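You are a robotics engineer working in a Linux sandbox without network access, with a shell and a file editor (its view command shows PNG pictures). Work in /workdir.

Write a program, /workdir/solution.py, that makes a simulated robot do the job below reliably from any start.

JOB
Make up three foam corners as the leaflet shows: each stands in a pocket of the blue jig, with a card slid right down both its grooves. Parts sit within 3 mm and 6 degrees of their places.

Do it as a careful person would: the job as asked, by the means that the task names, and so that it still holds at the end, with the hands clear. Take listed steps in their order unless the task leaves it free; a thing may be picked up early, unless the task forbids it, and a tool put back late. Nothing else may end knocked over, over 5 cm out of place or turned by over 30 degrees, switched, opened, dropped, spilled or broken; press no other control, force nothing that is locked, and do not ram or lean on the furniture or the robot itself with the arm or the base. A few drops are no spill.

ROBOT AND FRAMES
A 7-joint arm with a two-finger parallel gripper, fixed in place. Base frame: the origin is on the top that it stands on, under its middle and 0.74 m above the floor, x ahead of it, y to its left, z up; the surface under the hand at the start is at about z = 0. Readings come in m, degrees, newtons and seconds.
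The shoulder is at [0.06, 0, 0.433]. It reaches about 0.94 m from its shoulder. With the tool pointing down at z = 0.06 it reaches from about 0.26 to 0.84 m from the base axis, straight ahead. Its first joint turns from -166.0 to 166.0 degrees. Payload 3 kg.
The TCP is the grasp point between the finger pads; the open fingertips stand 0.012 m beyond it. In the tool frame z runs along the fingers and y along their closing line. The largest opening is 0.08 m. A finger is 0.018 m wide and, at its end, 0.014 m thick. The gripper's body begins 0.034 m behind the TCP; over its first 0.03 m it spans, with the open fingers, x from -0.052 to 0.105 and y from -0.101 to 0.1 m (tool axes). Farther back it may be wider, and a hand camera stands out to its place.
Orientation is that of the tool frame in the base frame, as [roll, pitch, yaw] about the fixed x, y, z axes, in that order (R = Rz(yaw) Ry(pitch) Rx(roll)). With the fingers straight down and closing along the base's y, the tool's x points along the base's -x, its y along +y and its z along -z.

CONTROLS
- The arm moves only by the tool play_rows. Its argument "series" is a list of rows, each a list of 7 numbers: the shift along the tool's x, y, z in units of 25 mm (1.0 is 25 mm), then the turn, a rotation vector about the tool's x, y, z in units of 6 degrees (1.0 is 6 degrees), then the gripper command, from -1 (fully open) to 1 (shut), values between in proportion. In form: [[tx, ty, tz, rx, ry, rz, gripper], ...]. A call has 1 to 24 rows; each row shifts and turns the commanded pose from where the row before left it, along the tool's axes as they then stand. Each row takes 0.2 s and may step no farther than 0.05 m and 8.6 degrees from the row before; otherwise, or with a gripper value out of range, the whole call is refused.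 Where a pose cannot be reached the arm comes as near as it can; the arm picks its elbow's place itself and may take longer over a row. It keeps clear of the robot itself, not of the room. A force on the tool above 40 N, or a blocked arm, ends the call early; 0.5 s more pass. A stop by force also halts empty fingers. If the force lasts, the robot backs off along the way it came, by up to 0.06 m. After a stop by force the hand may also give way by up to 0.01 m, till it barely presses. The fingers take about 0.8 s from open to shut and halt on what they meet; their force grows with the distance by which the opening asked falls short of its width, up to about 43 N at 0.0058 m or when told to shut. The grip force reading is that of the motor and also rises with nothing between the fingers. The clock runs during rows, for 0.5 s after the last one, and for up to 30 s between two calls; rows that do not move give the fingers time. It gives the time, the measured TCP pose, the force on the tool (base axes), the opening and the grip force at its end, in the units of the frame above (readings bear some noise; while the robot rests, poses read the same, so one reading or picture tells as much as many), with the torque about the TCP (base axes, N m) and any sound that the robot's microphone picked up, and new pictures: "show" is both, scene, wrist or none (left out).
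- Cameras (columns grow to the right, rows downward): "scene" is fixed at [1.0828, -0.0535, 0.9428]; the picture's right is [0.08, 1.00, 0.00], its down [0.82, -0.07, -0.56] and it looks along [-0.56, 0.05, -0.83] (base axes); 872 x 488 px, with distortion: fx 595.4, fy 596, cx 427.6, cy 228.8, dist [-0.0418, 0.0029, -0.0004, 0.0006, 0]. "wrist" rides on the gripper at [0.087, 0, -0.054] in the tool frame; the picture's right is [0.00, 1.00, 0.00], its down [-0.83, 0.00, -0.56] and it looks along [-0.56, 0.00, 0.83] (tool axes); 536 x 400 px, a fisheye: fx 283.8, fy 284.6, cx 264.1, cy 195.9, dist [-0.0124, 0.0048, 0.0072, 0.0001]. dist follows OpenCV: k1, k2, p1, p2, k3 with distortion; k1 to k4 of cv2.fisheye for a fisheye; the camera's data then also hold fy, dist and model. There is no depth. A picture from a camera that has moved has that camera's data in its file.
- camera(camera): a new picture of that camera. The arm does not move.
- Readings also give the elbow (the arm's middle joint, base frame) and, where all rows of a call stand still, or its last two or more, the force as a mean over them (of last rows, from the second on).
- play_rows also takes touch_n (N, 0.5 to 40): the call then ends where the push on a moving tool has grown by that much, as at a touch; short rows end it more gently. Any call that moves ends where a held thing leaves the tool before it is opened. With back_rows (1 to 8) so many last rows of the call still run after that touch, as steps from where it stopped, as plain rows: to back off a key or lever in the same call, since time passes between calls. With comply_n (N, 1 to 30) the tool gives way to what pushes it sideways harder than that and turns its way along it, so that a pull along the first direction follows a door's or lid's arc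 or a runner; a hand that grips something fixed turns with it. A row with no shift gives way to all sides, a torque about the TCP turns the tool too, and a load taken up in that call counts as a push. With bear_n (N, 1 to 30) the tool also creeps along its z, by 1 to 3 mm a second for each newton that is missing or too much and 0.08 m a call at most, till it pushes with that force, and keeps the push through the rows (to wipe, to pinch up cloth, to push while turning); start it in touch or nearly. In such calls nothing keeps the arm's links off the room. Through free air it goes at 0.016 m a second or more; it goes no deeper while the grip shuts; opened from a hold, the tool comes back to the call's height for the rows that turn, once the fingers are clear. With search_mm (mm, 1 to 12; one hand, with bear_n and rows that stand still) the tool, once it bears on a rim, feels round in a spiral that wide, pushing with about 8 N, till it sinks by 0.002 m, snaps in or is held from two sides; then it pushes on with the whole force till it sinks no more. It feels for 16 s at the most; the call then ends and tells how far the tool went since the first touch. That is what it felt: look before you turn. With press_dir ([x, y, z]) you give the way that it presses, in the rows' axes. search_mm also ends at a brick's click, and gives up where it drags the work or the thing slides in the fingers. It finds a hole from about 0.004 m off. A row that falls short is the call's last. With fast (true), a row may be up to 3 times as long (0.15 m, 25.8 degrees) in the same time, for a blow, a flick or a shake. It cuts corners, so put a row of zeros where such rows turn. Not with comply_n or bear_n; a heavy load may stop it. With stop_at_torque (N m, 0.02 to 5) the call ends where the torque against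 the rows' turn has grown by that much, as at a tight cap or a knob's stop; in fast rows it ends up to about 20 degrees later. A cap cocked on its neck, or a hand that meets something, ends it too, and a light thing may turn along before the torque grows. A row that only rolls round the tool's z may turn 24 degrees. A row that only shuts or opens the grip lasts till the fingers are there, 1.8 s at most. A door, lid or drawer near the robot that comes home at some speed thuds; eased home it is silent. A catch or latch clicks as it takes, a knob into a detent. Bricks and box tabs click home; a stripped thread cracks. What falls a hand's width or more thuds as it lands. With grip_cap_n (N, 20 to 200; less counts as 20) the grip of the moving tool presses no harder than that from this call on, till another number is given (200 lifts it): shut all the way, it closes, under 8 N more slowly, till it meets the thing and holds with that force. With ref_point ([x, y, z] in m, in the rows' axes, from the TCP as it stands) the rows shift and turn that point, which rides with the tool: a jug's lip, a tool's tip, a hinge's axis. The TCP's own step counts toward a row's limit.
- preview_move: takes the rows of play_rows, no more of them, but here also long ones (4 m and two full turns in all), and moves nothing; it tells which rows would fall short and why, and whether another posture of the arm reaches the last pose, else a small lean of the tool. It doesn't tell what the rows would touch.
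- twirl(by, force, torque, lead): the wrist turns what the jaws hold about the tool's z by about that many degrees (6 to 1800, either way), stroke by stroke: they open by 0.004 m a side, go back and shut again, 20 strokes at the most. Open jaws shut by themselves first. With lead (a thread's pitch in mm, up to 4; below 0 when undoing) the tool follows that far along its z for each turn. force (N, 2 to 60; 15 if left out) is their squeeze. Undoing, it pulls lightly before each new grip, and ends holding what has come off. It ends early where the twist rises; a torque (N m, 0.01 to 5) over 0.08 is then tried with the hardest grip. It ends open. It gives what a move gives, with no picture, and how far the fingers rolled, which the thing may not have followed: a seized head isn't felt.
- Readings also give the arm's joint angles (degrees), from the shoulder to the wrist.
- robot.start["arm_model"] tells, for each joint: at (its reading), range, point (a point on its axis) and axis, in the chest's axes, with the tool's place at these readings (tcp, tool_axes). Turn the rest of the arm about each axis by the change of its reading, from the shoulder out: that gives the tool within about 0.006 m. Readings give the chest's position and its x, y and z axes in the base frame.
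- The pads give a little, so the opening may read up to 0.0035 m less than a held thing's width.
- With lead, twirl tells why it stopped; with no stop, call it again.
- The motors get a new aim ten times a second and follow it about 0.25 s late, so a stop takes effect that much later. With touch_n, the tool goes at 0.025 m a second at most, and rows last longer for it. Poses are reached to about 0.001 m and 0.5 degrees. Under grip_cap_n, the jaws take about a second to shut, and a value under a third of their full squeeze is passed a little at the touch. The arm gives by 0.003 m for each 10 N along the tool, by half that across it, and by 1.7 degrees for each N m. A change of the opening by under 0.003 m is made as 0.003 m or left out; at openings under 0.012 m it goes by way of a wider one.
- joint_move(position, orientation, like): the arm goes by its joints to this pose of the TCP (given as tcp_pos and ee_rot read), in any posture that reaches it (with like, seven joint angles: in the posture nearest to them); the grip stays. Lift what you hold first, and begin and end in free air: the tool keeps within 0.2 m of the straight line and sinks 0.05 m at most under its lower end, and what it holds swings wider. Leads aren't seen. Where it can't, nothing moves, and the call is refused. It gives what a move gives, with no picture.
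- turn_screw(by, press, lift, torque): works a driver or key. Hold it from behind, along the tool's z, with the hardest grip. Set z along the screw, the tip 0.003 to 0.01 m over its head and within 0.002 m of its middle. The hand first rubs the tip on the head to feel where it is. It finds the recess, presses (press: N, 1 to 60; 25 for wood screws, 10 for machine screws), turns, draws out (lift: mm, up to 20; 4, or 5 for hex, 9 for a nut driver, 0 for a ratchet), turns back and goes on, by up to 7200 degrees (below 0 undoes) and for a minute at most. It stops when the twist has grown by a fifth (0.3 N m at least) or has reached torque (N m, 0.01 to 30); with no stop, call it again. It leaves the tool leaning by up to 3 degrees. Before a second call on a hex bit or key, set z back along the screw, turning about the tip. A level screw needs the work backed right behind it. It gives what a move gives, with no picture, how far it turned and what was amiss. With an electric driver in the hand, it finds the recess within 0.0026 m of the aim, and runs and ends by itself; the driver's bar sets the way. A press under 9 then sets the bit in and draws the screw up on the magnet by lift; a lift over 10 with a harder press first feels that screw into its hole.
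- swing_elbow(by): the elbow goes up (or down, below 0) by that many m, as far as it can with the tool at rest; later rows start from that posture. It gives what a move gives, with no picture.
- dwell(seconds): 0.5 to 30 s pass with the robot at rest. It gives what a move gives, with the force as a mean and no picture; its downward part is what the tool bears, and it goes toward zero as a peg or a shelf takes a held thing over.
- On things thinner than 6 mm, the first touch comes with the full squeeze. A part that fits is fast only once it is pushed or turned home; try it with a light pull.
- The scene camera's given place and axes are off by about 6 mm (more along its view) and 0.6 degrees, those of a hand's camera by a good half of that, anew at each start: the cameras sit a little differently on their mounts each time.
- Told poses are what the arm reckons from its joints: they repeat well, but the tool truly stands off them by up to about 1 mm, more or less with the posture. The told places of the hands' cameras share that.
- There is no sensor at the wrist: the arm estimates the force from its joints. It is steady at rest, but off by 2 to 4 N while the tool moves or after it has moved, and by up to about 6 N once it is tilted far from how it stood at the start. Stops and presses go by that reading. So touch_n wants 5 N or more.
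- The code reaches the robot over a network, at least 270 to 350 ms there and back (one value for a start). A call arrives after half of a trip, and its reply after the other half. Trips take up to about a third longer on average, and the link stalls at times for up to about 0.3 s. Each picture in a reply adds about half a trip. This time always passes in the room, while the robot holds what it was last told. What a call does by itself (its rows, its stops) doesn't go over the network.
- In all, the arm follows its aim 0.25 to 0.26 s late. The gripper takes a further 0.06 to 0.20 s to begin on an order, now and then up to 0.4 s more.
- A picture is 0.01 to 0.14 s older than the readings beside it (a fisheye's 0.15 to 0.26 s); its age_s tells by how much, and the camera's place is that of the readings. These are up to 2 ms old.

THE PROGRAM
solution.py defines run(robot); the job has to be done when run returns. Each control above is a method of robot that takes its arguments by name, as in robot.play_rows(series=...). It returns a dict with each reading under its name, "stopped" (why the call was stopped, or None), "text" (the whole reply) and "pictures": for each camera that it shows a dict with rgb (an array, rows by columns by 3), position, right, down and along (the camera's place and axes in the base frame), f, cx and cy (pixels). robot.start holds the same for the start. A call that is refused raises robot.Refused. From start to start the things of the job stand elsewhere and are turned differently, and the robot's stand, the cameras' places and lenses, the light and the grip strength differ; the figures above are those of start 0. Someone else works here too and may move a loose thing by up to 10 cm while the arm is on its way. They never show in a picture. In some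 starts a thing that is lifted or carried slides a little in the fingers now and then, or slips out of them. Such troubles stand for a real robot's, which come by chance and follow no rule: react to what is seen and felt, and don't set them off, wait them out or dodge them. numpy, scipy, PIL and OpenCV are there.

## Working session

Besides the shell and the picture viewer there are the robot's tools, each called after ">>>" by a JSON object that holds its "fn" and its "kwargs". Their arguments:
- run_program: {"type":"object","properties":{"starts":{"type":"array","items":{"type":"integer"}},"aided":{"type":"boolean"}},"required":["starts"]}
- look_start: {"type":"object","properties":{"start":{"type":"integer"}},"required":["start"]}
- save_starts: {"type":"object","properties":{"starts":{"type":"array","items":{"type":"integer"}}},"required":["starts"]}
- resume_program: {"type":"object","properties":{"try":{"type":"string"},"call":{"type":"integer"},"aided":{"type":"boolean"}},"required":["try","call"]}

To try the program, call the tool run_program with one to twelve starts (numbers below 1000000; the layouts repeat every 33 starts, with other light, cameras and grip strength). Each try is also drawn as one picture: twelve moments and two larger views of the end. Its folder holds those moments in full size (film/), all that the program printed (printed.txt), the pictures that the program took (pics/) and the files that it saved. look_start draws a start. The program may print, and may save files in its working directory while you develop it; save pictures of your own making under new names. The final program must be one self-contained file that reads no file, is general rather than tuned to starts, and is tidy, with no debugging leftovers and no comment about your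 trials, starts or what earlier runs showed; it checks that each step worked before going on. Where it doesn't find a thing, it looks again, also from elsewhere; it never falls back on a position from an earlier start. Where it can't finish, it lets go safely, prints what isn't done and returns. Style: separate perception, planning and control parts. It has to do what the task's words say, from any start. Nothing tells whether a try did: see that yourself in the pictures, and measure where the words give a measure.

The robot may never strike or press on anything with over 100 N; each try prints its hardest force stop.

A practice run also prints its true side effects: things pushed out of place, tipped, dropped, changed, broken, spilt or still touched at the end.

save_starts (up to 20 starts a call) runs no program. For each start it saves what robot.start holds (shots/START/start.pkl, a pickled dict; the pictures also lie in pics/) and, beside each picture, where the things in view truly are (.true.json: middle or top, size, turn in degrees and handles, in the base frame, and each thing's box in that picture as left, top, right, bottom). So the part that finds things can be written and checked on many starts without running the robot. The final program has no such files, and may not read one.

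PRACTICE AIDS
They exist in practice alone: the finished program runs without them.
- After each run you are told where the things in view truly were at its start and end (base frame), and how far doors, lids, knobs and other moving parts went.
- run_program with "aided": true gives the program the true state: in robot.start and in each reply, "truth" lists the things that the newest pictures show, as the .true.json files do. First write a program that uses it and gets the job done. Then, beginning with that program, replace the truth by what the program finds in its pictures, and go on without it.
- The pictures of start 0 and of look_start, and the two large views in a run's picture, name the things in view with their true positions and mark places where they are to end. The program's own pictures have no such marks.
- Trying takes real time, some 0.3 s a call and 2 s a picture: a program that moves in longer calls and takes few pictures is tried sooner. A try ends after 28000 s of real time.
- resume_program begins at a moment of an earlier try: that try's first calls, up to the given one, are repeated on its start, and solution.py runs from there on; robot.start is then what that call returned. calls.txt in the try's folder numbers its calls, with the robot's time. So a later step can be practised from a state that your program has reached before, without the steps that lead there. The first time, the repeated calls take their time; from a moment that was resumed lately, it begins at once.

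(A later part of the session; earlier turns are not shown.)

```bash
cd /workdir; cat src/a_head.py; cat dev/toy.py
```

```text
"""Make up three foam corners: stand each in a pocket of the jig and slide a card down both its grooves.

The parts of this file, each of which builds on those before it:
  Geometry     poses, and the shapes of the things and of the hand
  Perception   finds the things by fitting those shapes to the edges and colours in pictures
  Planning     works out grips, ways and places without moving the robot
  Control      moves the arm and takes pictures
  Tracking     looks about and keeps what is known of where the things are
  The job      its steps, each with a check of its outcome, and what to do after a setback

Lengths are in metres and angles in degrees. A pose is a 4 x 4 matrix, in the base frame unless said otherwise.
A thing or part is a pair (shape, pose). A foam corner is called "foam" in names, to tell it from a shape's corners.
"""
import contextlib
import heapq
import itertools

import cv2
import numpy as np
from scipy.ndimage import gaussian_filter
from scipy.optimize import least_squares
from scipy.spatial.transform import Rotation
from scipy.stats import siegelslopes

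MM = 0.001
UP = np.array([0.0, 0.0, 1.0])


class Trouble(Exception):
    """A step of the job could not be done."""


class DeadEnd(Trouble):
    """A step of the job could not be done, and trying it again at once is of no use."""


# ======================================================================================
# Geometry
# ======================================================================================

# ---- Poses ---------------------------------------------------------------------------

def turn(axis, degrees):
    return Rotation.from_rotvec(np.radians(degrees) * np.asarray(axis, float)).as_matrix()


def make_pose(position=(0, 0, 0), axes=np.eye(3)):
    pose = np.eye(4)
    pose[:3, :3], pose[:3, 3] = axes, position
    return pose


def level_pose(x, y, z, yaw=0.0):
    return make_pose((x, y, z), turn(UP, yaw))


def inverse(pose):
    return make_pose(-pose[:3, :3].T @ pose[:3, 3], pose[:3, :3].T)


def transform(pose, points):
    return np.asarray(points) @ pose[:3, :3].T + pose[:3, 3]


def turn_about(point, axis, degrees):
    return make_pose(point, turn(axis, degrees)) @ make_pose(-point)


def shifted(pose, offset):
    return make_pose(pose[:3, 3] + offset, pose[:3, :3])


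def backed_off(tool, distance):
    return tool @ make_pose((0, 0, -distance))


def at_height(pose, height):
    return shifted(pose, (height - pose[2, 3]) * UP)


def step_pose(step):
    """The pose of a step [x, y, z, rotation vector in degrees]."""
    return make_pose(step[:3], Rotation.from_rotvec(step[3:], degrees=True).as_matrix())


def step_between(first, second):
    """The step, in the axes of the first pose, that leads to the second."""
    change = inverse(first) @ second
    return np.r_[change[:3, 3], Rotation.from_matrix(change[:3, :3]).as_rotvec(degrees=True)]


def apart(first, second):
    """Distance and angle between two poses."""
    step = step_between(first, second)
    return np.linalg.norm(step[:3]), np.linalg.norm(step[3:])


def yaw_of(pose):
    return np.degrees(np.arctan2(pose[1, 0] - pose[0, 1], pose[0, 0] + pose[1, 1]))


def angle_between(first, second):
    return np.degrees(np.arctan2(np.linalg.norm(np.cross(first, second)), np.dot(first, second)))


def tilt_of(pose):
    return angle_between(pose[:3, 2], UP)


def lean_of(tool):
    return angle_between(tool[:3, 2], -UP)


def unit(vectors):
    return vectors / np.linalg.norm(vectors, axis=-1, keepdims=True)


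def levelled(pose):
    """The level pose on the table under a pose."""
    return level_pose(*pose[:2, 3], 0, yaw_of(pose))


def around(pose, radius):
    """A square area of the table: its least and its greatest x and y."""
    return pose[:2, 3] + np.array([[-radius], [radius]])


def hull_of(points):
    """The outline, seen from above, round some points."""
    return cv2.convexHull(np.float32(points)[:, :2].copy())[:, 0]


def depth_within(points, position):
    """How far, seen from above, a position lies within the outline round some points (below 0 outside)."""
    return cv2.pointPolygonTest(hull_of(points), position[:2].tolist(), True)


# ---- Shapes --------------------------------------------------------------------------

FAR = 0.04  # gaps wider than this aren't told apart


def prism(outline, low, high):
    """An upright convex prism from measures in millimetres, its outline made anticlockwise."""
    outline = np.array(outline, float) * MM
    following = np.roll(outline, -1, axis=0)
    if np.sum(outline[:, 0] * following[:, 1] - outline[:, 1] * following[:, 0]) < 0:
        outline = outline[::-1]
    return outline, low * MM, high * MM


def box(x0, x1, y0, y1, z0, z1):
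    return prism([(x0, y0), (x1, y0), (x1, y1), (x0, y1)], z0, z1)


class Solid:
    """A rigid shape made of prisms, with points along its outer edges and over its faces."""

    def __init__(self, prisms, colours=None, edge_gap=3 * MM, skin_gap=8 * MM):
        self.prisms = prisms
        self.hulls = [self._planes(*p) for p in prisms]
        self.corners = np.array([[*xy, z] for outline, *levels in prisms for xy in outline for z in levels])
        self.size = np.ptp(self.corners, axis=0)
        self.middle = self.corners.min(axis=0) + self.size / 2
        self.edge_points, self.edge_ways, self.edge_faces = self._edges(np.broadcast_to(edge_gap, len(prisms)))
        self.skin, self.skin_normals, owners = self._skin(skin_gap)
        self.skin_colours = np.array(colours or [""] * len(prisms))[owners]

    @staticmethod
    def _planes(outline, low, high):
        sides = np.roll(outline, -1, axis=0) - outline
        normals = unit(np.c_[sides[:, 1], -sides[:, 0], np.zeros(len(sides))])
        return np.vstack([normals, UP, -UP]), np.r_[(normals[:, :2] * outline).sum(axis=1), high, -low]

    def _edges(self, gaps):
        """Points along the outer edges, the ways of those edges, and the normals of the two faces at each."""
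        found = []
        for (outline, low, high), (normals, _), gap in zip(self.prisms, self.hulls, gaps):
            for i, (a, b) in enumerate(zip(outline, np.roll(outline, -1, axis=0))):
                for start, end, other in (([*a, high], [*b, high], UP), ([*a, low], [*b, low], -UP),
                                          ([*a, low], [*a, high], normals[(i - 1) % len(outline)])):
                    span = np.subtract(end, start)
                    count = max(1, round(np.linalg.norm(span) / gap))
                    found += [(start + span * (k + 0.5) / count, unit(span), normals[i], other)
                              for k in range(count)]
        points, ways, first, second = (np.array(column) for column in zip(*found))
        free = np.ones(len(points), bool)
        for one, other in ((first, second), (second, first)):
            free &= self.distance(points + 0.3 * MM * one - 0.1 * MM * other) > 0
        return points[free], ways[free], np.stack([first, second], axis=1)[free]

    def _skin(self, gap):
        """Points over the outer faces, their normals, and the prisms that they belong to."""
        def spread(length):
            count = max(1, round(length / gap))
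            return (np.arange(count) + 0.5) / count * length

        found = []
        for owner, ((outline, low, high), (normals, limits)) in enumerate(zip(self.prisms, self.hulls)):
            for a, b, normal in zip(outline, np.roll(outline, -1, axis=0), normals):
                found += [([*(a + unit(b - a) * s), low + h], normal, owner)
                          for s in spread(np.linalg.norm(b - a)) for h in spread(high - low)]
            axes = np.array([unit(outline[1] - outline[0]), -normals[0, :2]])
            flat = outline @ axes.T
            for offset in itertools.product(*(spread(size) for size in np.ptp(flat, axis=0))):
                xy = (flat.min(axis=0) + offset) @ axes
                if np.all(normals[:-2, :2] @ xy < limits[:-2]):
                    found += [([*xy, high], UP, owner), ([*xy, low], -UP, owner)]
        points, normals, owners = (np.array(column) for column in zip(*found))
        free = self.distance(points + 0.3 * MM * normals) > 0
        return points[free], normals[free], owners[free]

    def distance(self, points):
        """How far points lie outside the shape (below 0 inside)."""
        return np.min([(points @ normals.T - limits).max(axis=1) for normals, limits in self.hulls], axis=0)

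    def nearest(self, points):
        """How near the nearest of some points comes to the shape, but FAR at the most."""
        near = np.all(np.abs(points - self.middle) < self.size / 2 + FAR, axis=1)
        return self.distance(points[near]).min(initial=FAR)

    def hides(self, points, eye, margin=-0.05 * MM):
        """Which points the shape, grown by the margin, hides from the eye."""
        hidden = np.zeros(len(points), bool)
        sight = eye - points
        for normals, limits in self.hulls:
            rate = sight @ normals.T
            rate[np.abs(rate) < 1e-12] = 1e-12
            crossing = (limits + margin - points @ normals.T) / rate
            enter = np.where(rate < 0, crossing, 0).max(axis=1)
            leave = np.where(rate > 0, crossing, 1).min(axis=1)
            hidden |= np.maximum(enter, 0) < np.minimum(leave, 1)
        return hidden


def foam_shape():
    """Origin under the middle; wall 0 runs along x at +y, wall 1 along y at -x."""
    def from_apex(outline, low, high):
        return prism([(u - 45, 45 - v) for u, v in outline], low, high)

    def block(u0, u1, v0, v1, low, high):
        return from_apex([(u0, v0), (u1, v0), (u1, v1), (u0, v1)], low, high)

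    wall_and_lip = [(0, 90, 0, 20, 0, 100), (84, 90, 20, 24.8, 18, 92), (76, 90, 24.8, 29.5, 18, 92)]
    prisms = [block(*b) for b in wall_and_lip] + [block(*b[2:4], *b[:2], *b[4:]) for b in wall_and_lip]
    prisms += [block(20, 30, 20, 30, 18, 92), block(24.8, 36, 24.8, 36, 18, 92),
               from_apex([(0, 0), (90, 0), (90, 29.5), (29.5, 90), (0, 90)], 0, 18)]
    return Solid(prisms, ["white"] * len(prisms))


def jig_shape():
    """Origin under the middle; a blue plate with three fences round each pocket."""
    prisms = [box(-172.5, 172.5, -60, 60, 0, 14)]
    along, across = unit(np.array([1.0, 1.0])), unit(np.array([1.0, -1.0]))
    for x in (-113, 0, 113):
        bar = [np.array([x, 0]) + along * a + across * b
               for a, b in ((-30.5, 27.4), (30.5, 27.4), (30.5, 34.4), (-30.5, 34.4))]
        prisms += [box(x - 50.7, x - 43.7, -44.3, 42.7, 14, 30), box(x - 42.7, x + 44.3, 43.7, 50.7, 14, 30),
                   prism(bar, 14, 26)]
    return Solid(prisms, ["blue"] + ["wood"] * 9, edge_gap=4 * MM)


def stand_shape():
    """Origin under the middle; a plate with a pair of rails for each card."""
    prisms = [box(-85, 85, -85, 85, 0, 6)]
    for x, y in itertools.product((-42, 42), (-55, 0, 55)):
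        prisms += [box(x - 19, x + 19, y + side * 1.4, y + side * 8.4, 6, 24) for side in (-1, 1)]
    return Solid(prisms, ["wood"] * len(prisms), edge_gap=[3 * MM] + [12 * MM] * (len(prisms) - 1))


def finger_shape(side):
    """One finger in the tool's frame, with the jaws shut."""
    return Solid([box(-9, 9, 0, side * 14, -10, 12), box(-10, 10, side * 4, side * 20, -20, -10),
                  box(-11, 11, side * 8, side * 27, -36, -20)], edge_gap=5 * MM)


FOAM = foam_shape()
JIG = jig_shape()
STAND = stand_shape()
CARD = Solid([box(-25.5, 25.5, -1, 1, 0, 82)], ["kraft"])
LEAFLET = Solid([box(-210, 210, 0, 2, 0, 300)], ["pale"], 6 * MM, 20 * MM)
LEAFLET_BERTH = Solid([box(-230, 230, -18, 120, *levels) for levels in itertools.pairwise((0, 25, 50, 70, 320))],
                      edge_gap=0.04, skin_gap=0.2)
FINGERS = {side: finger_shape(side) for side in (-1, 1)}
PALM = Solid([box(-21, 21, -101, 101, -60, -34), box(-32, 32, -103, 103, -125, -60)], edge_gap=8 * MM)
HAND_FITTINGS = Solid([box(-52, -20, -20, 20, -95, -50), box(72, 116, -20, 20, -90, -42),
                       box(30, 75, -10, 10, -112, -62), box(-55, 55, -55, 55, -270, -125)], edge_gap=8 * MM)
ROBOT_BODY = [(Solid([box(-150, 150, -220, 220, 0, 106)], edge_gap=0.2, skin_gap=0.2), np.eye(4))]

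FINGERTIP = 12 * MM  # how far the fingers reach beyond the grasp point
RAIL_HEIGHT = 18 * MM
FOAM_HEIGHT, CARD_HEIGHT, CARD_WIDTH = 100 * MM, 82 * MM, 51 * MM
WALL, WALL_AND_LIP = 20 * MM, 29.5 * MM  # a wall's thickness, and the same at its end
LIP_BEGINS = 76 * MM  # from the apex along a wall
APEX_FOOT = np.array([-45, 45, 0]) * MM
APEX = unit(APEX_FOOT)
WALL_WAYS = np.array([[1.0, 0, 0], [0, -1.0, 0]])
CARD_OUTLINE = np.array([[-25.5, 0, 0], [25.5, 0, 0], [25.5, 0, 82], [-25.5, 0, 82]]) * MM
LEAFLET_LEAN = turn([1, 0, 0], -30)
WORKSPACE = np.array([[-0.25, -0.85], [1.1, 0.85]])

# Where a corner stands in the jig's frame, and a card in a corner's and in the stand's frame.
POCKETS = [level_pose((x + 3.1) * MM, -3.1 * MM, 14 * MM) for x in (-113, 0, 113)]
GROOVES = [level_pose(12 * MM, 22.6 * MM, 18 * MM), level_pose(-22.6 * MM, -12 * MM, 18 * MM, 90)]
SLOTS = [level_pose(x * MM, y * MM, 6 * MM) for x, y in itertools.product((-42, 42), (-55, 0, 55))]


# ---- Shapes at poses -----------------------------------------------------------------

def placed(pose, parts):
    return [(solid, pose @ place) for solid, place in parts]


def cards_in(stand, slots):
    return [(CARD, stand @ SLOTS[i]) for i in slots]


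def hand_parts(tool, opening):
    """The parts of the hand that its camera can see."""
    fingers = [(finger, tool @ make_pose((0, side * opening / 2, 0))) for side, finger in FINGERS.items()]
    return [(PALM, tool), *fingers]


def whole_hand(tool, opening):
    return hand_parts(tool, opening) + [(HAND_FITTINGS, tool)]


def tall(things):
    """The things that reach higher than a carried corner's underside."""
    return [thing for thing in things if thing[0] not in (JIG, STAND)]


def points_of(parts):
    return np.vstack([transform(pose, points) for solid, pose in parts for points in (solid.edge_points, solid.skin)])


def gap_from(points, things):
    return min([solid.nearest(transform(inverse(pose), points)) for solid, pose in things], default=FAR)


def gap(parts, things):
    """The least gap between some parts and some things, both lists of (shape, pose)."""
    return gap_from(points_of(parts), things)


def lowest(solid, pose):
    return transform(pose, solid.corners)[:, 2].min()


def clearance(parts, things):
    """The least gap between some parts and the things or the table."""
    return min(gap(parts, things), *(lowest(*part) - 6 * MM for part in parts))


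def footing(card):
    """A level pose on the table under a card's middle, with its y along the card."""
    return level_pose(*transform(card, CARD.middle)[:2], 0, np.degrees(np.arctan2(-card[0, 2], card[1, 2])))

"""My own offline model of a dropped card, to try the retrieval logic on many drops."""
exec(open('/workdir/dev/lib.py').read())
import mujoco, time, types
CASES = pickle.load(open('/workdir/tmp/cases.pkl', 'rb'))
def layouts():
    out = {}
    for (run, st), plans in CASES.items():
        if not plans or st % 33 in out or not os.path.exists(f'/workdir/shots/{st % 33}/start.pkl'): continue
        _, _, ed, things = plans[0][1]
        edge = Edge.__new__(Edge); edge.__dict__.update(ed); edge.span = (min(edge.span[0], edge.along(levelled(dict(things)['corner jig'])) - 0.33), max(edge.span[1], edge.along(levelled(dict(things)['corner jig'])) + 0.33)); edge.outline = hull_of(np.vstack([edge.outline, transform(edge.pose, [[x, y, 0] for x in edge.span for y in (0, -0.7)])[:, :2]]))
        g = lambda n: [p for m, p in things if m == n]
        ts = [t for t in truth(st % 33) + truth(st % 33, 'wrist') if t['name'] == 'card stand']
        stand = levelled(g('card stand')[0])
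        if ts: stand[:2, 3] = ts[0]['centre'][:2]
        out[st % 33] = dict(R=Reach(shot(st % 33)), edge=edge, jig=levelled(g('corner jig')[0]), stand=stand, leaflet=g(None))
    return out
def q(pose): return Rotation.from_matrix(pose[:3, :3]).as_quat()[[3, 0, 1, 2]]
def S(v): return ' '.join('%.6f' % x for x in v)
def geoms(solid, pose, meshes, extra=''):
    out = ''
    for o, lo, hi in solid.prisms:
        if len(o) == 4:
            a, b = o[1] - o[0], o[2] - o[1]
            p = pose @ level_pose(*o.mean(axis=0), (lo + hi) / 2, np.degrees(np.arctan2(a[1], a[0])))
            out += f'<geom type="box" size="{S([np.linalg.norm(a)/2, np.linalg.norm(b)/2, (hi-lo)/2])}" pos="{S(p[:3,3])}" quat="{S(q(p))}" {extra}/>'
        else:
            meshes.append(f'<mesh name="m{len(meshes)}" vertex="{S(np.ravel([[*xy, z] for xy in o for z in (lo, hi)]))}"/>')
            out += f'<geom type="mesh" mesh="m{len(meshes)-1}" pos="{S(pose[:3,3])}" quat="{S(q(pose))}" {extra}/>'
    return out
class Toy:
    def __init__(s, world, mu=0.6):
        ms = []; E = np.eye(4); w = world
        static = ''.join(geoms(so, p, ms) for so, p in [(JIG, w.jig)] + ROBOT_BODY)
        s.order = list(w.seated); foams = ''.join(f'<body mocap="true" pos="0 0 0">' + ''.join(geoms(so, p, ms) for so, p in [(FOAM, f)] + [(CARD, f @ GROOVES[g]) for g in w.lining(f)]) + '</body>' for f in w.seated.values())
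        static += ''.join(geoms(LEAFLET, p, ms) for _, p in w.obstacles)
        t = w.edge.pose @ make_pose((0, -1, -0.02))
        stand = ''.join(geoms(so, p, ms) for so, p in [(STAND, E)] + cards_in(E, w.stocked))
        hg = 'friction="0.25" priority="1" mass="0.05" group="1"'
        fing = ''.join(f'<body gravcomp="1"><joint name="f{k}" type="slide" axis="0 {side} 0" damping="40"/>' + geoms(FINGERS[side], E, ms, hg)
                       + f'<geom type="box" size="0.0085 0.0005 0.0095" pos="0 {side*0.0003} 0.001" friction="1.0" priority="2" mass="0.01" group="1"/></body>' for k, side in enumerate((-1, 1)))
        xml = f'''<mujoco><option timestep="0.001" cone="elliptic" impratio="3" integrator="implicitfast" density="1.2"/><default><geom friction="{mu}" solref="0.003 1" solimp="0.95 0.99 0.0005"/></default>
<asset>{''.join(ms)}</asset><worldbody><geom type="box" size="1.5 1 0.02" pos="{S(t[:3,3])}" quat="{S(q(t))}"/><geom type="plane" size="3 3 .1" pos="0 0 -0.74"/>{static}
<body name="aim" mocap="true" pos="0.5 0 0.6"/><body name="stand" mocap="true" pos="{S(w.stand[:3,3])}" quat="{S(q(w.stand))}">{stand}</body>{foams}
<body name="card"><freejoint/>{geoms(CARD, E, ms, 'mass="0.005"')}</body>
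<body name="hand" gravcomp="1" pos="0.5 0 0.6"><freejoint/>{geoms(PALM, E, ms, hg)}{geoms(HAND_FITTINGS, E, ms, hg)}{fing}</body></worldbody>
<contact><exclude body1="hand" body2="aim"/></contact><equality><weld body1="hand" body2="aim" solref="0.02 1" solimp="0.5 0.5 0.001" torquescale="5"/></equality>
<actuator><position joint="f0" kp="2000" forcerange="-20 20"/><position joint="f1" kp="2000" forcerange="-20 20"/></actuator></mujoco>'''
        s.m = mujoco.MjModel.from_xml_string(xml); s.d = mujoco.MjData(s.m); s.d.ctrl[:] = s.d.qpos[14:] = 0.01
        s.aim = make_pose((0.5, 0, 0.6), HAND_DOWN); s.put_hand(s.aim); s.peak = 0; s.opening = 0.02
    def put_hand(s, p):
        s.d.qpos[7:14] = [*p[:3, 3], *q(p)]; s.d.qvel[6:] = 0; s.set(p)
    def set(s, p): s.aim = p; s.d.mocap_pos[0] = p[:3, 3]; s.d.mocap_quat[0] = q(p)
    def put_card(s, p, v=(0, 0, 0), w=(0, 0, 0)): s.d.qpos[:7] = [*p[:3, 3], *q(p)]; s.d.qvel[:6] = [*v, *w]
    def pose(s, i): x = s.d.qpos[i:i + 7]; return make_pose(x[:3], Rotation.from_quat(x[[4, 5, 6, 3]]).as_matrix())
    card = property(lambda s: s.pose(0)); tool = property(lambda s: s.pose(7))
    def wait(s, t): mujoco.mj_step(s.m, s.d, int(t * 1000))
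    def force(s): return 2800 * (s.d.qpos[7:10] - s.aim[:3, 3] + 0.029 * s.d.qvel[6:9])
    def go(s, goal, touch=40, speed=0.04, rel=False):
        start, step = s.aim, step_between(s.aim, goal); f0 = s.force() * rel
        n = int(max(np.linalg.norm(step[:3]) / speed, np.linalg.norm(step[3:]) / 40) / 0.02) + 1
        for k in range(1, n + 1):
            s.set(start @ step_pose(step * k / n)); s.wait(0.02)
            if np.linalg.norm(s.force() - f0) > touch: s.pressed = s.aim; s.set(s.tool); s.wait(0.05); return False
        return True
    # what the job asks of the arm
    def open(s, w): s.d.ctrl[:] = w / 2; s.wait(0.3); s.opening = s.d.qpos[14:].sum()
    def pinch(s, f):
        for w in np.linspace(s.opening, -0.01, 30): s.d.ctrl[:] = w / 2; s.wait(0.02)
        s.opening = s.d.qpos[14:].sum() - 0.0004
    def move(s, *goals, stride=0.04):
        for g in goals:
            if not s.go(g, speed=min(stride * 5, 0.1)): raise Trouble('force stop')
    def travel(s, goal, height=0):
        s.move(at_height(s.aim, max(s.aim[2, 3], 0.16))) if s.aim[2, 3] < 0.16 else 0
        s.put_hand(at_height(goal, max(goal[2, 3], 0.16))); s.move(goal)
    def feel(s, goal, stride=0.004, touch=8):
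        if not s.go(goal, touch, 0.025): s.set(s.tool @ step_pose(0.3 * step_between(s.tool, s.pressed))); s.wait(0.05)
        return apart(s.tool, goal)[0]
    def slide(s, way):
        z = s.aim[2, 3]
        for p in way:
            if not s.go(at_height(p, z), 12, 0.025, True): s.jams += 1; break
    jams = 0
    def reaches(s, p): return True
    def straighten(s): s.put_hand(make_pose((0.5, 0, 0.6), HAND_DOWN))
class ToyJob(Job):
    def __init__(s, L, k, rng):
        s.reach, s.world, s.rng = L['R'], World(), rng; w = s.world; s.held = None; s.log = []
        w.jig, w.stand, w.stand_home, w.edge = L['jig'], L['stand'], L['stand'], L['edge']; w.obstacles = [(LEAFLET_BERTH, p) for p in L['leaflet']]
        for n in range(k + 1):
            w.seated[n // 2] = w.seat(n // 2)
            slots = plan_card_order(s.reach, w.stand, w.stocked, w.jig, [])
            w.stand = shifted(w.stand, plan_stand_shift(s.reach, w.stand, slots[:2], w.edge, w.apart_from_stand(), []))
            w.stocked.remove(slots[0])
            if n < k: w.faced.add((n // 2, n % 2))
        s.k, s.slot = k, slots[0]; s.mu = rng.uniform(0.4, 0.8); s.arm = Toy(w, s.mu); s.scout = s
    def drop(s):
        w, rng = s.world, s.rng
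        tool, held = plan_card_grasp(s.reach, w.stand @ SLOTS[s.slot], [])
        way = max((GROOVES[s.k % 2], GROOVES[s.k % 2] @ HALF_TURN), key=lambda p: s.reach.roll_spare(w.seated[s.k // 2] @ p @ inverse(held)))
        goal = shifted(w.seated[s.k // 2] @ way, 0.108 * UP) @ inverse(held)
        a = shifted(tool, 0.025 * UP + np.clip(w.edge.inside(tool) - 0.1, 0, 0.025) * away_from_robot(s.reach, w.stand))
        ends = s.crossing(a, goal); poses = [a]
        for e in ends: poses += s.reach.path(poses[-1], e, 0.04)
        u = rng.uniform(0.5, len(poses) - 1.001); i = int(u); st = step_between(poses[i], poses[i + 1])
        p = poses[i] @ step_pose(st * (u - i)) @ held @ step_pose(np.r_[0, 0, 0, rng.normal(0, 1, 3) * [0.5, 6, 0.3]])
        if gap([(CARD, p)], w.things()) < 0.5 * MM: return s.drop()
        s.arm.put_card(p, (poses[i + 1] - poses[i])[:3, 3] * 5 + rng.normal(0, 0.01, 3), rng.normal(0, 0.5, 3)); s.arm.wait(2.5)
        w.lose(CARD, p); s.dropped = p
    def crossing(s, a, goal): return [*plan_crossing(s.reach, a, goal, CARRY_HEIGHT, s.world.obstacles), goal]
    def find_astray(s, solid, place):
        w = s.world; w.strays = []; s.arm.put_hand(make_pose((0.5, 0, 0.6), HAND_DOWN)); s.arm.wait(0.7)
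        c = s.arm.card
        if c[2, 3] < -0.1: s.log.append(('fell', c, None)); return None
        c = c @ make_pose(CARD.middle) @ step_pose(s.rng.normal(0, 1, 6) * [.0004, .0004, .0004, 1, 1, 1]) @ make_pose(-CARD.middle)
        w.note(CARD, c); s.log.append(['see', c, None, w.things(c)]); return c
    def nudge(s, way, opening):
        c = s.log[-1][1]
        if QUICK and transform(s.arm.card, CARD_OUTLINE)[:, 2].max() < 0.003 and gap([(CARD, s.arm.card)], s.world.things(c)) > 0.012:
            s.log[-1][0], s.log[-1][2] = 'easy', (way, opening); s.return_card(); return 0.0
        s.log[-1][0], s.log[-1][2] = 'nudge', (way, opening); return Job.nudge(s, way, opening)
    def scoop_card(s, card, way, in_hand):
        s.log[-1][0], s.log[-1][2] = 'scoop', (way[1:], SCOOP_OPENING)
        if REAL_SCOOP: return Job.scoop_card(s, card, way, in_hand)
        s.world.forget(card)
    def holds(s): return s.held is not None and CARD.distance(transform(inverse(s.arm.card), s.arm.tool[:3, 3])[None])[0] < 0.004
    def release(s): s.arm.open(0.01); s.held = None; s.arm.move(backed_off(s.arm.aim, 0.045))
    def return_card(s): s.world.stocked.add(min(s.world.empty_slots())); s.held = None
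    def move_stand(s, goals):
        w = s.world
        for goal in goals:
            if plan_rail_grasp(s.reach, w.stand, goal, w.apart_from_stand(), w.strays) is not None: break
        else: return False
        s.log[-1][0] = 'stand'
        for part in np.linspace(0, 1, 1500): s.arm.d.mocap_pos[1] = w.stand[:3, 3] + part * (goal - w.stand)[:3, 3]; s.arm.wait(0.001)
        w.stand = goal; return True
    def rebuild(s):
        c = s.arm.card; s.arm = Toy(s.world, s.mu); s.arm.put_card(c)
    def attempt(s):
        n = len(s.world.stocked)
        s.insist(lambda: s.retrieve_card(s.world.lost_at[CARD][-1]) and False)
        return len(s.world.stocked) > n
    clearings = 0
    def set_corner_aside(s, card):
        w = s.world; place = footing(card)
        for p, foam in sorted(w.seated.items(), key=lambda pair: apart(pair[1], place)[0]):
            if s.clearings < CLEARINGS and apart(foam, place)[0] < ELBOW_ROOM:
                s.clearings += 1; s.log[-1][0] = 'aside'; i = 2 + s.arm.order.index(p)
                for z in np.linspace(0, 0.112, 1500): s.arm.d.mocap_pos[i] = [0, 0, z]; s.arm.wait(0.001)
                s.arm.wait(0.5); s.kept[p] = w.faced_at(p); w.take_corner(foam); s.rebuild(); s.arm.wait(1)
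                return True
        return False
    def refill(s, pockets):
        w = s.world
        for p in sorted(set(pockets) | w.cleared):
            if p not in w.seated:
                if w.blocks(s.arm.card, [p]):
                    if s.attempt(): return 'ok'
                    if w.blocks(s.arm.card, [p]): return 'pocket'
                    return s.refill(pockets)
                w.seated[p] = w.seat(p); w.faced |= s.kept.pop(p, set()); w.cleared.discard(p); s.rebuild()
    def story(s):
        """Retrieve now, before each later card, and with the stand empty."""
        w = s.world; s.kept = {}
        for n in range(s.k, 6):
            if r := s.refill([n // 2]): return r
            if n in (s.k, 5) and s.attempt(): return 'ok'
            if s.arm.card[2, 3] < -0.1: return 'fell'
            if r := s.refill([n // 2]): return r
            if w.stocked:
                slots = plan_card_order(s.reach, w.stand, w.stocked, w.jig, w.strays)
                w.stocked.remove(slots[0]); w.faced.add((n // 2, n % 2)); s.rebuild()
        return 'stuck'
REAL_SCOOP = False; QUICK = True; MOST_PLACES = 500
def picture(entry, edge, label):
    kind, card, way, things = entry
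    c = transform(card, CARD.middle); K = 1.3
    im = np.full((340, 340, 3), 255, np.uint8)
    px = lambda p: np.int32((np.asarray(p)[..., :2] - c[:2]) * [1e3, -1e3] * K + 170)
    cv2.polylines(im, [px(transform(edge.pose, [[-1, 0, 0], [1, 0, 0]]))], False, (0, 160, 0), 2)
    for s, p in things + ROBOT_BODY:
        for o, *lv in s.prisms: cv2.polylines(im, [cv2.convexHull(px(transform(p, [[*xy, z] for xy in o for z in lv])))], True, (0, 0, 200) if s is CARD else (0, 0, 0) if s is FOAM else (150, 150, 150))
    cs = transform(card, CARD_OUTLINE); cv2.polylines(im, [px(cs)], True, (0, 140, 255), 2)
    for x in cs: cv2.putText(im, '%.0f' % (x[2] * 1e3), tuple(px(x).tolist()), 0, .45, (160, 0, 160))
    if way:
        cv2.polylines(im, [px(np.array([w[:3, 3] for w in way[0]]))], False, (255, 0, 0), 2)
        for side in (-1, 1): cv2.polylines(im, [px(transform(way[0][0], [[x * 0.009, side * (way[1] / 2 + y), 0.012] for x, y in ((-1, 0), (1, 0), (1, .014), (-1, .014))]))], True, (255, 0, 0))
    cv2.putText(im, label + ' ' + kind + (' z%.0f L%.0f' % (way[0][0][2, 3] * 1e3 - 12, lean_of(way[0][0])) if way else ''), (4, 14), 0, .45, (0, 0, 0)); cv2.rectangle(im, (0, 0), (339, 339), (0, 0, 0)); return im
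def sheet(ims, name, cols=5):
    ims = ims + [np.zeros_like(ims[0])] * (-len(ims) % cols)
    cv2.imwrite(name, np.vstack([np.hstack(ims[j:j + cols]) for j in range(0, len(ims), cols)]))
LAY = layouts()
def case(seed):
    rng = np.random.default_rng(seed); lay = sorted(LAY)[seed % len(LAY)]
    j = ToyJob(LAY[lay], int(rng.integers(6)), rng); j.lay = lay; j.drop(); return j
def where(j):
    c, w = j.arm.card, j.world
    if c[2, 3] < -0.1: return 'fell'
    near = [n for n, so in (('foam', FOAM), ('jig', JIG), ('stand', STAND), ('card', CARD)) if gap([(CARD, c)], [t for t in w.things() if t[0] is so]) < 2.5 * MM]
    return '+'.join(near) or 'table'
```

```bash
cd /workdir; cat src/d_stray.py
```

```text
# ---- Taking up a stray card ----------------------------------------------------------

SCOOP_OPENING, SCOOP_ANGLES = 28 * MM, (30, 35, 40, 45)
HALF_TURN = level_pose(0, 0, 0, 180)
END_FOR_END = turn_about(CARD.middle, [0, 1, 0], 180)
FACE_UP = make_pose((0, -CARD_HEIGHT / 2, MM), turn([1, 0, 0], -90))
ON_SIDE = make_pose(CARD_WIDTH / 2 * UP, turn([0, 1, 0], 90)) @ make_pose(-CARD.middle)
END_HOLDS = [(np.eye(4), card_in_hand(CARD_GRIP_DEPTHS[0], slant)) for slant in (0, 22, 45, 55)]
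SIDE_HOLDS = [(ON_SIDE, card_in_hand(CARD_GRIP_DEPTHS[0]) @ level_pose(aside * MM, 0, CARD_HEIGHT - CARD_WIDTH))
              for aside in (0, 12, -12, 24, -24)]


def stands_at(card, place):
    """Whether a card stands at a place, whichever way round or up."""
    offset = transform(inverse(place), transform(card, CARD.middle)) - CARD.middle
    return np.all(np.abs(offset) < np.array([5, 2, 4]) * MM) and min(np.abs(np.diag(card.T @ place)[1:3])) > 0.99


def scoop_way(reach, lying, height, held, edge, things, stretch):
    """Ways of the tool to raise a lying card about the x of a frame, by its edge so far along z, and pinch it there."""
    steep = lying[2, 1] < 0.5
    slope = 90 if steep else np.degrees(np.arctan2(lying[2, 2], lying[2, 1]))
    if slope < -10 or (held[2, 2] > -0.99 and not steep):
        return
    rises = sorted({min(90 - slope, angle) for angle in SCOOP_ANGLES})
    for lead, rise in itertools.product((MM, 11 * MM)[:2 - steep], rises):
        raised = lying @ make_pose(axes=turn([1, 0, 0], -rise))
        stages = [(angle, -1.5 * MM) for angle in np.arange(0, rise - 12, 6)]
        shifts = [transform(lying, turn([1, 0, 0], -angle) @ UP * (height + room))
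                  - transform(raised, [0, -SCOOP_OPENING / 2, height - lead * (1 - angle / rise)])
                  for angle, room in [(0, 5 * MM)] * bool(stages) + stages]
        for tool in sorted((raised @ flip @ inverse(held) for flip in (np.eye(4), HALF_TURN)),
                           key=lambda pose: -reach.roll_spare(pose)):
            way = [shifted(tool, shift) for shift in shifts] + [tool]
            way.insert(0, backed_off(way[0], 0.03))
            if (lean_of(tool) < 70 and reach.allows(way, stretch, 10 + stretch / 2 / MM)
                    and hand_has_room(way[2::3] + way[:2] + way[-1:], SCOOP_OPENING, things, edge)):
                yield way


def scoops(reach, card, holds, edge, things, stretch=0.01):
    """Ways to take a stray card by a free edge, which one pad raises till it lies along the fingers.

    A hold is the card's pose in a frame under its lower edge, and that frame in the tool's.
    Each result is the tool's poses from the approach to the pinch, and the card in the tool's frame.
    """
    for stance, held in holds:
        frames = [pose @ inverse(stance) for pose in (card, card @ END_FOR_END)]
        for frame in sorted(frames, key=lambda frame: -frame[2, 2]):
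            lying, height = frame if frame[2, 1] > 0 else frame @ HALF_TURN, 2 * transform(stance, CARD.middle)[2]
            for way in scoop_way(reach, lying, height, held, edge, things, stretch):
                yield way, held @ stance


def plan_slot(reach, stand, slots, held, edge, things):
    """The first of some slots that a held card can be stood in, and the card's pose in the stand's frame; or None.

    A card that is held by its side is stood on its other side, where it can then be taken by an end.
    """
    upright = abs(held[2, 2]) > 0.3
    for slot in slots:
        places = [SLOTS[slot] @ flip @ (np.eye(4) if upright else ON_SIDE) for flip in (np.eye(4), HALF_TURN)]
        for place in sorted(places, key=lambda place: -reach.roll_spare(stand @ place @ inverse(held))):
            tool = stand @ place @ inverse(held)
            if (reach.allows([tool]) and hand_has_room([tool], 10 * MM, things, edge, 0.0)
                    and (upright or any(scoops(reach, stand @ place, END_HOLDS, edge, things, 0.02)))):
                return slot, place
    return None


# ---- Pushing a stray card to where it can be taken up --------------------------------

SKIM = 3 * MM  # fingertips planned so high over a surface are let down till they touch it
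SHOVE_HEIGHTS = np.array([3, 9, 17, 27, 33, 46, 60]) * MM
JUTTING = 15 * MM  # a card whose middle lies nearer than this to the table's edge juts over it
PUSH_STEP, PUSH_RADII, MOST_PLACES = 5 * MM, (0.262, 0.755), 1200
ROOMY = 45 * MM  # with this much room round a card the hand can push it almost any way
CARD_SWAY = 26 * MM  # a push this far off its middle turns a card as much as it slides it
CARD_RIM = np.linspace(CARD_OUTLINE, np.roll(CARD_OUTLINE, -1, axis=0), 8).reshape(-1, 3)
CARD_RIM_NORMALS = np.tile([-UP, [1, 0, 0], UP, [-1, 0, 0]], (8, 1))
LYING_CARD = transform(FACE_UP, CARD_RIM[np.arange(len(CARD_RIM)) % 8 < 4]) * [0.88, 0.92, 1]


class Relief:
    """Charts of the table: how high the things stand over each spot, and how far from them it lies."""

    CELL = 2 * MM

    def __init__(self, things):
        self.tops = np.zeros(self._cells(WORKSPACE[1])[::-1] + 1, np.float32)
        parts = [transform(pose, [[*xy, z] for xy in outline for z in levels])
                 for solid, pose in things + ROBOT_BODY for outline, *levels in solid.prisms]
        for corners in sorted(parts, key=lambda corners: corners[:, 2].max()):
            cv2.fillConvexPoly(self.tops, cv2.convexHull(self._cells(corners)), corners[:, 2].max())
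        self.wide_tops = cv2.dilate(self.tops, cv2.getStructuringElement(cv2.MORPH_ELLIPSE, (5, 5)))
        self.rooms = cv2.distanceTransform(np.uint8(self.tops == 0), cv2.DIST_L2, 5) * self.CELL

    def _cells(self, points):
        return np.int32((np.clip(points[..., :2], *WORKSPACE) - WORKSPACE[0]) / self.CELL + 0.5)

    def under(self, points, chart=None):
        cells = self._cells(points)
        return (self.tops if chart is None else chart)[cells[..., 1], cells[..., 0]]

    def routes(self, goals, centre, radius):
        """A chart of how far a card has to go, round the things and round a circle, to the nearest of some places."""
        free = np.uint8(self.rooms > CARD_WIDTH / 2 - 2 * self.CELL)
        cv2.circle(free, self._cells(centre).tolist(), int(radius / self.CELL), 0, -1)
        reached, lengths = np.zeros_like(free), np.full(free.shape, np.inf)
        for goal in goals:
            reached[tuple(self._cells(goal[:3, 3])[::-1])] = 1
        for length in np.arange(0, 0.8, 5 * self.CELL):
            lengths[(reached > 0) & np.isinf(lengths)] = length
            reached = cv2.dilate(reached, cv2.getStructuringElement(cv2.MORPH_ELLIPSE, (11, 11))) & free
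        return lengths


def finger_way(reach, way, opening, edge, things):
    """Poses of the tool, turned either way round, along which the hand has room; None if it has none."""
    for flip in sorted((np.eye(4), HALF_TURN), key=lambda flip: -reach.roll_spare(way[0] @ flip)):
        poses = [pose @ flip for pose in way]
        if (min(map(reach.wrist_radius, poses)) > PUSH_RADII[0] and reach.allows(poses)
                and hand_has_room(poses, opening, things, edge)):
            return poses
    return None


def grounded(way, edge):
    """A way that skims a surface, begun so low that the fingertips touch it; beyond the table, begun at its level."""
    return [shifted(way[0], (-2 * SKIM if edge.margin(way[0]) > 0 else MM / 2 - SKIM) * UP), *way[1:]]


def rim_facing(card, way):
    """Points on those of a card's edges that face a level direction; on all, if the card stands steeply across it."""
    return transform(card, CARD_RIM[(CARD_RIM_NORMALS @ card[:3, :3].T @ way > 0.15) | (abs(card[:3, 1] @ way) > 0.6)])


def snags(card, way, relief):
    """How far a card can slide till it comes over a thing, and till it runs into one."""
    leading, lengths = rim_facing(card, way), np.arange(-3, 250, 3) * MM
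    tops = relief.under(leading + lengths[:, None, None] * way)
    rises = np.diff(tops, axis=0, prepend=tops[:1]) > MM
    return [lengths[met.any(axis=1)].min(initial=np.inf) for met in (rises, rises & (tops > leading[:, 2] + 1.5 * MM))]


def shoves(reach, card, edge, things, relief):
    """Ways of the shut fingers that slide a card clear of the things, or a little way where it may snag on one."""
    points, middle = transform(card, CARD.edge_points), transform(card, CARD.middle)
    lines = [np.cross(card[:3, 1], UP) if abs(card[2, 1]) < 0.98 else card[:3, 0]]
    lines += [pose[:3, 0] for solid, pose in things if solid in (JIG, STAND)]
    options = []
    for line, quarter in itertools.product(lines, range(0, 360, 90)):
        frame = level_pose(*middle[:2], 0, np.degrees(np.arctan2(line[1], line[0])) + quarter)
        way = frame[:3, 0]
        needed = next((length for length in np.arange(0.03, 0.25, 0.01)
                       if gap_from(points * [1, 1, 0] + length * way + MM * UP, things) > 8 * MM), None)
        snag, block = snags(card, way, relief)
        if needed is None or block < 0.03:
            continue
        goal = shifted(frame, needed * way)
        if edge.margin(goal) < 0.03 or reach.radius(goal) < min(reach.radius(frame), INNER_RADIUS):
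            continue
        cost, length = needed + 0.1 * (snag < needed) + 0.25 * (block < needed), min(needed, snag + 0.03, block - 0.01)
        along, across, up = transform(inverse(frame), rim_facing(card, -way)).T
        for height, aside in itertools.product(SHOVE_HEIGHTS, np.arange(-32, 33, 4) * MM):
            met = (np.abs(across - aside) < 8 * MM) & (up < height + 0.025)
            if met.any():
                start = frame @ level_pose(along[met].min() - 0.022, aside, height + FINGERTIP)
                skims = height < 0.02 and abs(height - SKIM - relief.under(start[:3, 3])) < MM
                overlap = up[met].max() - height + (SKIM if skims else -5 * MM)
                if overlap > -MM:
                    options.append((cost + 3 * abs(aside) + height + 0.15 * (overlap < MM / 2), start, length, skims))
    options.sort(key=lambda option: option[0])
    for (_, start, length, skims), yaw in itertools.product(options, (90, 0, 30, 60, 120, 150)):
        way = [start @ make_pose((x, 0, 0), turn(UP, yaw) @ HAND_DOWN) for x in np.arange(0, length + 0.015, 0.01)]
        if (hand_has_room([way[0], shifted(way[0], 0.02 * UP)], 0, [(CARD, card)], edge)
                and (way := finger_way(reach, way, 0, edge, things))):
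            yield grounded(way, edge) if skims else way, 0.0


def pushed_places(tips, half_length, half_width):
    """Where a card comes to, step by step, as the slippery corners of the fingertips push its edge at -x.

    It ends where they come near an end of that edge.
    """
    place = np.eye(4)
    for corners in tips:
        for _ in range(8):
            local = transform(inverse(place), corners)
            ahead, aside, _ = local[local[:, 0].argmax()]
            give = max(ahead + half_length, 0) / (1 + (aside / CARD_SWAY) ** 2)
            place = place @ level_pose(give, 0, 0, -np.degrees(give * aside / CARD_SWAY ** 2))
        if ahead > -half_length - MM and abs(aside) > half_width:
            return
        yield place


def make_push(side, opening, skew, aside, bend, lean, steps):
    """A push on one side of a lying card: the tool's poses and the card's places, in the frame of the card's footing.

    The fingers stand askew to the edge, meet it a part of its half off its middle, and turn by the bend at each step.
    The hand leans forward, over the card.
    """
    half_length, half_width = np.roll([CARD_WIDTH / 2, CARD_HEIGHT / 2], side // 90)
    tips = np.array([[x, y * (opening / 2 + 10 * MM), 0] for x in (-9 * MM, 9 * MM) for y in (-1, 1)])
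    tips = transform(level_pose(0, 0, 0, skew), tips + 4 * MM * np.sign(tips) * [0, not opening, 0])
    lead = tips[tips[:, 0] > tips[:, 0].max() - MM].mean(axis=0)
    start = make_pose([-half_length - 8 * MM, aside * half_width, 0] - lead)
    step = level_pose(0, 0, 0, bend / 2) @ level_pose(PUSH_STEP, 0, 0, bend / 2)
    poses = [level_pose(PUSH_STEP * min(count, 2), 0, 0) @ np.linalg.matrix_power(step, max(count - 2, 0)) @ start
             for count in range(steps)]
    places = list(pushed_places([transform(pose, tips) for pose in poses], half_length, half_width - 4 * MM))
    frame, hand = level_pose(0, 0, 0, side), make_pose((FINGERTIP + SKIM) * UP, turn(UP, skew) @ HAND_DOWN)
    leaning = turn_about(lead + SKIM * UP, [0, 1, 0], lean) @ hand
    return frame @ poses[:len(places)] @ leaning, frame @ places @ inverse(frame), opening


class Pushes:
    """All the pushes on a lying card, by both fingertips, straight on or round a bend, or by the shut fingers.

    Their steps stand one after another in the arrays, those of each push from one of the starts on.
    """

    def __init__(self):
        kinds = [(CARD_OPENING, 0, 0, bend, lean, 36) for lean in (0, 15) for bend in (0, 1.5, -1.5, 3, -3)]
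        kinds += [(0.0, 90, 0, 0, 0, 36)] + [(0.0, skew, aside, 0, lean, 12) for lean in (0, 15)
                                             for aside in (0, 0.45, -0.45) for skew in range(0, 180, 15 + lean)]
        tools, places, self.openings = zip(*(make_push(side, *kind) for kind in kinds for side in range(0, 360, 90)))
        counts = np.array([len(poses) for poses in tools])
        self.starts, self.tools, self.places = np.cumsum(counts) - counts, np.vstack(tools), np.vstack(places)
        self.ends = self.starts + counts
        hands = np.repeat([self._hand(opening) for opening in self.openings], counts, axis=0)
        self.hands = np.einsum("nij,nkj->nki", self.tools[:, :3, :3], hands) + self.tools[:, None, :3, 3]
        self.cards = np.array([transform(place, LYING_CARD) for place in self.places])

    @staticmethod
    def _hand(opening):
        """Points round the fingertips and the palm, and last four on its fittings for each way round of the hand."""
        tips = itertools.product((-11 * MM, 11 * MM), np.linspace(-1, 1, 3) * (opening / 2 + 16 * MM), [14 * MM])
        palm = itertools.product((-0.034, 0.034), np.linspace(-0.105, 0.105, 11), [-0.03])
        fittings = [(side * x, y, z) for side in (1, -1) for x, z in ((0.118, -0.04), (-0.054, -0.048))
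                    for y in (-0.022, 0.022)]
        return [*tips, *palm, [0, 0.105, -0.03], [0, -0.105, -0.03], *fittings]

    def free(self, reach, place, edge, relief, tops):
        """The pushes from a place that are free of trouble for card and hand: the tool's poses, opening, card's end."""
        hands, cards, tools = transform(place, self.hands), transform(place, self.cards), place @ self.tools
        ends, clear = place @ self.places, relief.under(hands, tops) < hands[..., 2]
        radii = reach.wrist_radius(tools)
        free = clear[:, :-8].all(axis=1) & (radii > PUSH_RADII[0]) & (radii < PUSH_RADII[1])
        free &= np.all(relief.under(cards) <= relief.under(transform(place, LYING_CARD)), axis=1)
        free &= edge.inside(ends) > min(JUTTING - PUSH_STEP, edge.inside(place) - MM)
        towards_stop = tools[:, :3, 0] @ turn(UP, reach.roll_range.mean()) @ reach.outward(place)
        stops = self.starts
        for fittings, sign in ((slice(-8, -4), 1), (slice(-4, None), -1)):
            possible = free & clear[:, fittings].all(axis=1) & (sign * towards_stop < 0.8)
            blocked = np.r_[np.flatnonzero(~possible), len(free)]
            stops = np.maximum(stops, np.minimum(blocked[np.searchsorted(blocked, self.starts)], self.ends))
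        return [(tools[start:last + 1], opening, ends[last])
                for start, stop, opening in zip(self.starts, stops, self.openings)
                for last in range(stop - 1, start + (2 if edge.inside(place) < 0.03 else 4), -3)]


def guided_pushes(place, jig, edge, relief):
    """Pushes of the shut fingers, off a card's middle for want of room, that slide it along a side of the jig."""
    for quarter in range(0, 360, 90):
        frame, half_width = levelled(jig) @ level_pose(0, 0, 0, quarter), JIG.size[1 - quarter // 90 % 2] / 2
        card = inverse(frame) @ place
        along, across, _ = transform(card @ FACE_UP, CARD_RIM).T
        if abs(card[1, 3]) < half_width or np.abs(across).min() > half_width + 0.025:
            continue
        squared = level_pose(*card[:3, 3], 90 * round(yaw_of(card) / 90))
        for lane in card[1, 3] + np.sign(card[1, 3]) * np.array([0, 7, 14, 21]) * MM:
            first = along[np.abs(across - lane) < 0.015].min(initial=card[0, 3]) - 0.022
            hand, way = make_pose((first, lane, FINGERTIP + SKIM), turn(UP, 90) @ HAND_DOWN), []
            for length in np.arange(0, 0.4, PUSH_STEP):
                way.append(frame @ shifted(hand, [length, 0, 0]))
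                end = frame @ shifted(squared, [max(length - 0.008, 0), 0, 0])
                if relief.under(transform(end, LYING_CARD)).any() or edge.inside(end) < JUTTING - PUSH_STEP:
                    break
                if length > 0.03 and (len(way) % 3 == 0 or edge.inside(end) < JUTTING):
                    yield np.array(way), 0.0, end


def juts_well(reach, place, edge, things):
    """Whether a card that juts over the table's edge at a place, or a little less, could well be scooped up."""
    card = shifted(place, -3 * MM * edge.pose[:3, 1]) @ FACE_UP
    return (abs(place[:3, 1] @ edge.pose[:3, 1]) > 0.75
            and edge.span[0] + 0.04 < edge.along(place) < edge.span[1] - 0.04
            and any(scoops(reach, card, END_HOLDS, edge, things, 0.022)))


def is_new(way, futile):
    """Whether a way leads in another direction than those of some others."""
    directions = [unit((poses[-1] - poses[0])[:2, 3]) for poses in (way, *futile)]
    return all(directions[0] @ other < 0.9 for other in directions[1:])


def push_costs(reach, pushes, edge, relief):
    """A push costs 1; more by shut or leaning fingers, and where it leaves the card close to a thing or the robot."""
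    ends = np.array([end for _, _, end in pushes])
    kinds = np.array([1 + 0.3 * (not opening) + 0.3 * (way[0, 2, 2] > -0.99) for way, opening, _ in pushes])
    rims = np.einsum("nij,kj->nki", ends[:, :3, :3], LYING_CARD) + ends[:, None, :3, 3]
    rooms = np.minimum(relief.under(rims, relief.rooms).min(axis=1),
                       np.linalg.norm(ends[:, :2, 3] - reach.shoulder[:2], axis=1) - CARD_RADIUS + 0.015)
    return kinds + 2 * np.maximum(1 - rooms / ROOMY, 0) * (edge.inside(ends) > JUTTING)


def plan_push(reach, card, futile, edge, things, relief, most):
    """The first of a cheap series of pushes by which a lying card comes to jut well; None if all cost over the most."""
    known, order, start = Pushes(), itertools.count(), footing(card)
    goals = (edge.pose @ level_pose(along, -0.01, 0, yaw) for along in np.arange(*edge.span, 0.03) for yaw in (-35, 35))
    routes = relief.routes([goal for goal in goals if juts_well(reach, goal, edge, things)], reach.shoulder,
                           min(reach.radius(start), CARD_RADIUS) - 0.02)
    queue, seen = [(0, next(order), 0, start, [])], set()
    while queue and len(seen) < MOST_PLACES:
        _, _, cost, place, series = heapq.heappop(queue)
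        juts = edge.inside(place) < JUTTING
        key = (juts, *(place[:2, 3] // 0.015), yaw_of(place) % 180 // 12) if series else None
        if key in seen or (series and not juts and edge.margin(place) < 0.025):
            continue
        if len(series) == 1:
            way, opening = series[0]
            if not (way := is_new(way, futile) and finger_way(reach, [*way[:-1:2], way[-1]], opening, edge, things)):
                continue
            series = [(grounded(way, edge), opening)]
        if series and juts and juts_well(reach, place, edge, things):
            return series[0]
        seen.add(key)
        pushes = known.free(reach, place, edge, relief, relief.wide_tops if series else relief.tops)
        if not series:
            pushes += guided_pushes(place, next(pose for solid, pose in things if solid is JIG), edge, relief)
        for (way, opening, end), more in zip(pushes, push_costs(reach, pushes, edge, relief) if pushes else []):
            total, left = cost + more, relief.under(end[:3, 3], routes)
            if total + left / 0.17 < most:
                heapq.heappush(queue, (total + left / 0.06, next(order), total, end, series + [(way, opening)]))
    return None


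def plan_nudge(reach, card, futile, edge, things, most):
    """The fingers' next way and opening for a stray card, unlike some futile ways; None if there is none."""
    relief, flat = Relief(things), abs(card[2, 1]) > 0.97
    if not flat or relief.under(transform(footing(card), LYING_CARD)).any():
        shove = next((shove for shove in shoves(reach, card, edge, things, relief) if is_new(shove[0], futile)), None)
        if shove or not flat or lowest(CARD, card) > SKIM:
            return shove
    return plan_push(reach, card, futile, edge, things, relief, most)


# ---- Righting a corner that lies like a roof, with its apex up -----------------------

HINGE = np.array([14.75, -14.75, 0]) * MM  # the middle of the floor's edge that it tips over
HOOK = np.array([-9, 9, 92]) * MM  # where the fingers lift it
SADDLE_OPENING = 66 * MM


def lies_like_a_roof(foam):
    return foam[2, :3] @ APEX > 0.9


def plan_tipping(reach, foam, edge, things, margin=0.0):
    """Poses of the shut fingers that slip under the ridge of a corner lying like a roof, and tip it onto its floor."""
    def tipped(angle):
        return foam @ turn_about(HINGE, np.cross(UP, APEX), angle)

    if edge.inside(tipped(90)) < 0.03 + margin or gap([(FOAM, tipped(80))], tall(things)) <= margin:
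        return None
    for lean in (45, 35):
        tool = foam @ make_pose(HOOK, turn(np.cross(APEX, UP), lean) @ np.c_[-UP, np.cross(APEX, UP), -APEX])
        tool = tool @ make_pose((-11 * MM, 0, -3 * MM))
        way = [backed_off(tool, 0.035)] + [shifted(tool, transform(tipped(angle), HOOK) - transform(foam, HOOK))
                                           for angle in range(0, 64, 9)]
        if (reach.allows(way, LEAST_SPARE + margin, 15 + 2 * margin / MM)
                and gap(whole_hand(way[0], 0), things) > margin and hand_has_room(way, 0, things, edge)):
            return way
    return None


def plan_saddle(reach, foam, edge, things):
    """Poses of fingers astride a corner's ridge that turn it, push it sideways and turn it so that it can be tipped."""
    ridge, along = transform(foam, APEX_FOOT + 45 * MM * UP), unit(foam[:3, 2] * [1, 1, 0])
    starts = [make_pose(ridge - (SADDLE_OPENING / 2 - FINGERTIP - MM) * UP, np.c_[way, np.cross(way, UP), -UP])
              for way in (along, -along)]
    twists, lengths = range(-120, 121, 30), (0, 0.04, -0.04, 0.08, -0.08, 0.13, -0.13)
    progress = np.clip(np.linspace(0, 3, 10)[:, None] - [0, 1, 2], 0, 1)
    for first, length, second in sorted(itertools.product(twists, lengths, twists),
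                                        key=lambda move: np.abs(move) @ [1, 2 / MM, 1])[1:]:
        shift = length * turn(UP, first) @ np.cross(UP, along)
        changes = [shifted(turn_about(ridge, UP, a * first + c * second), b * shift) for a, b, c in progress]
        if (plan_tipping(reach, changes[-1] @ foam, edge, things, 10 * MM)
                and all(gap([(FOAM, change @ foam)], things) > -4 * MM for change in changes)):
            for start in starts:
                way = [change @ start for change in changes]
                headings = [reach.split(pose)[1] for pose in way]
                if (reach.allows(way) and np.abs(np.diff(headings)).max() < 90
                        and hand_has_room(way, SADDLE_OPENING, tall(things), edge)):
                    return way[::3]
    return None
```

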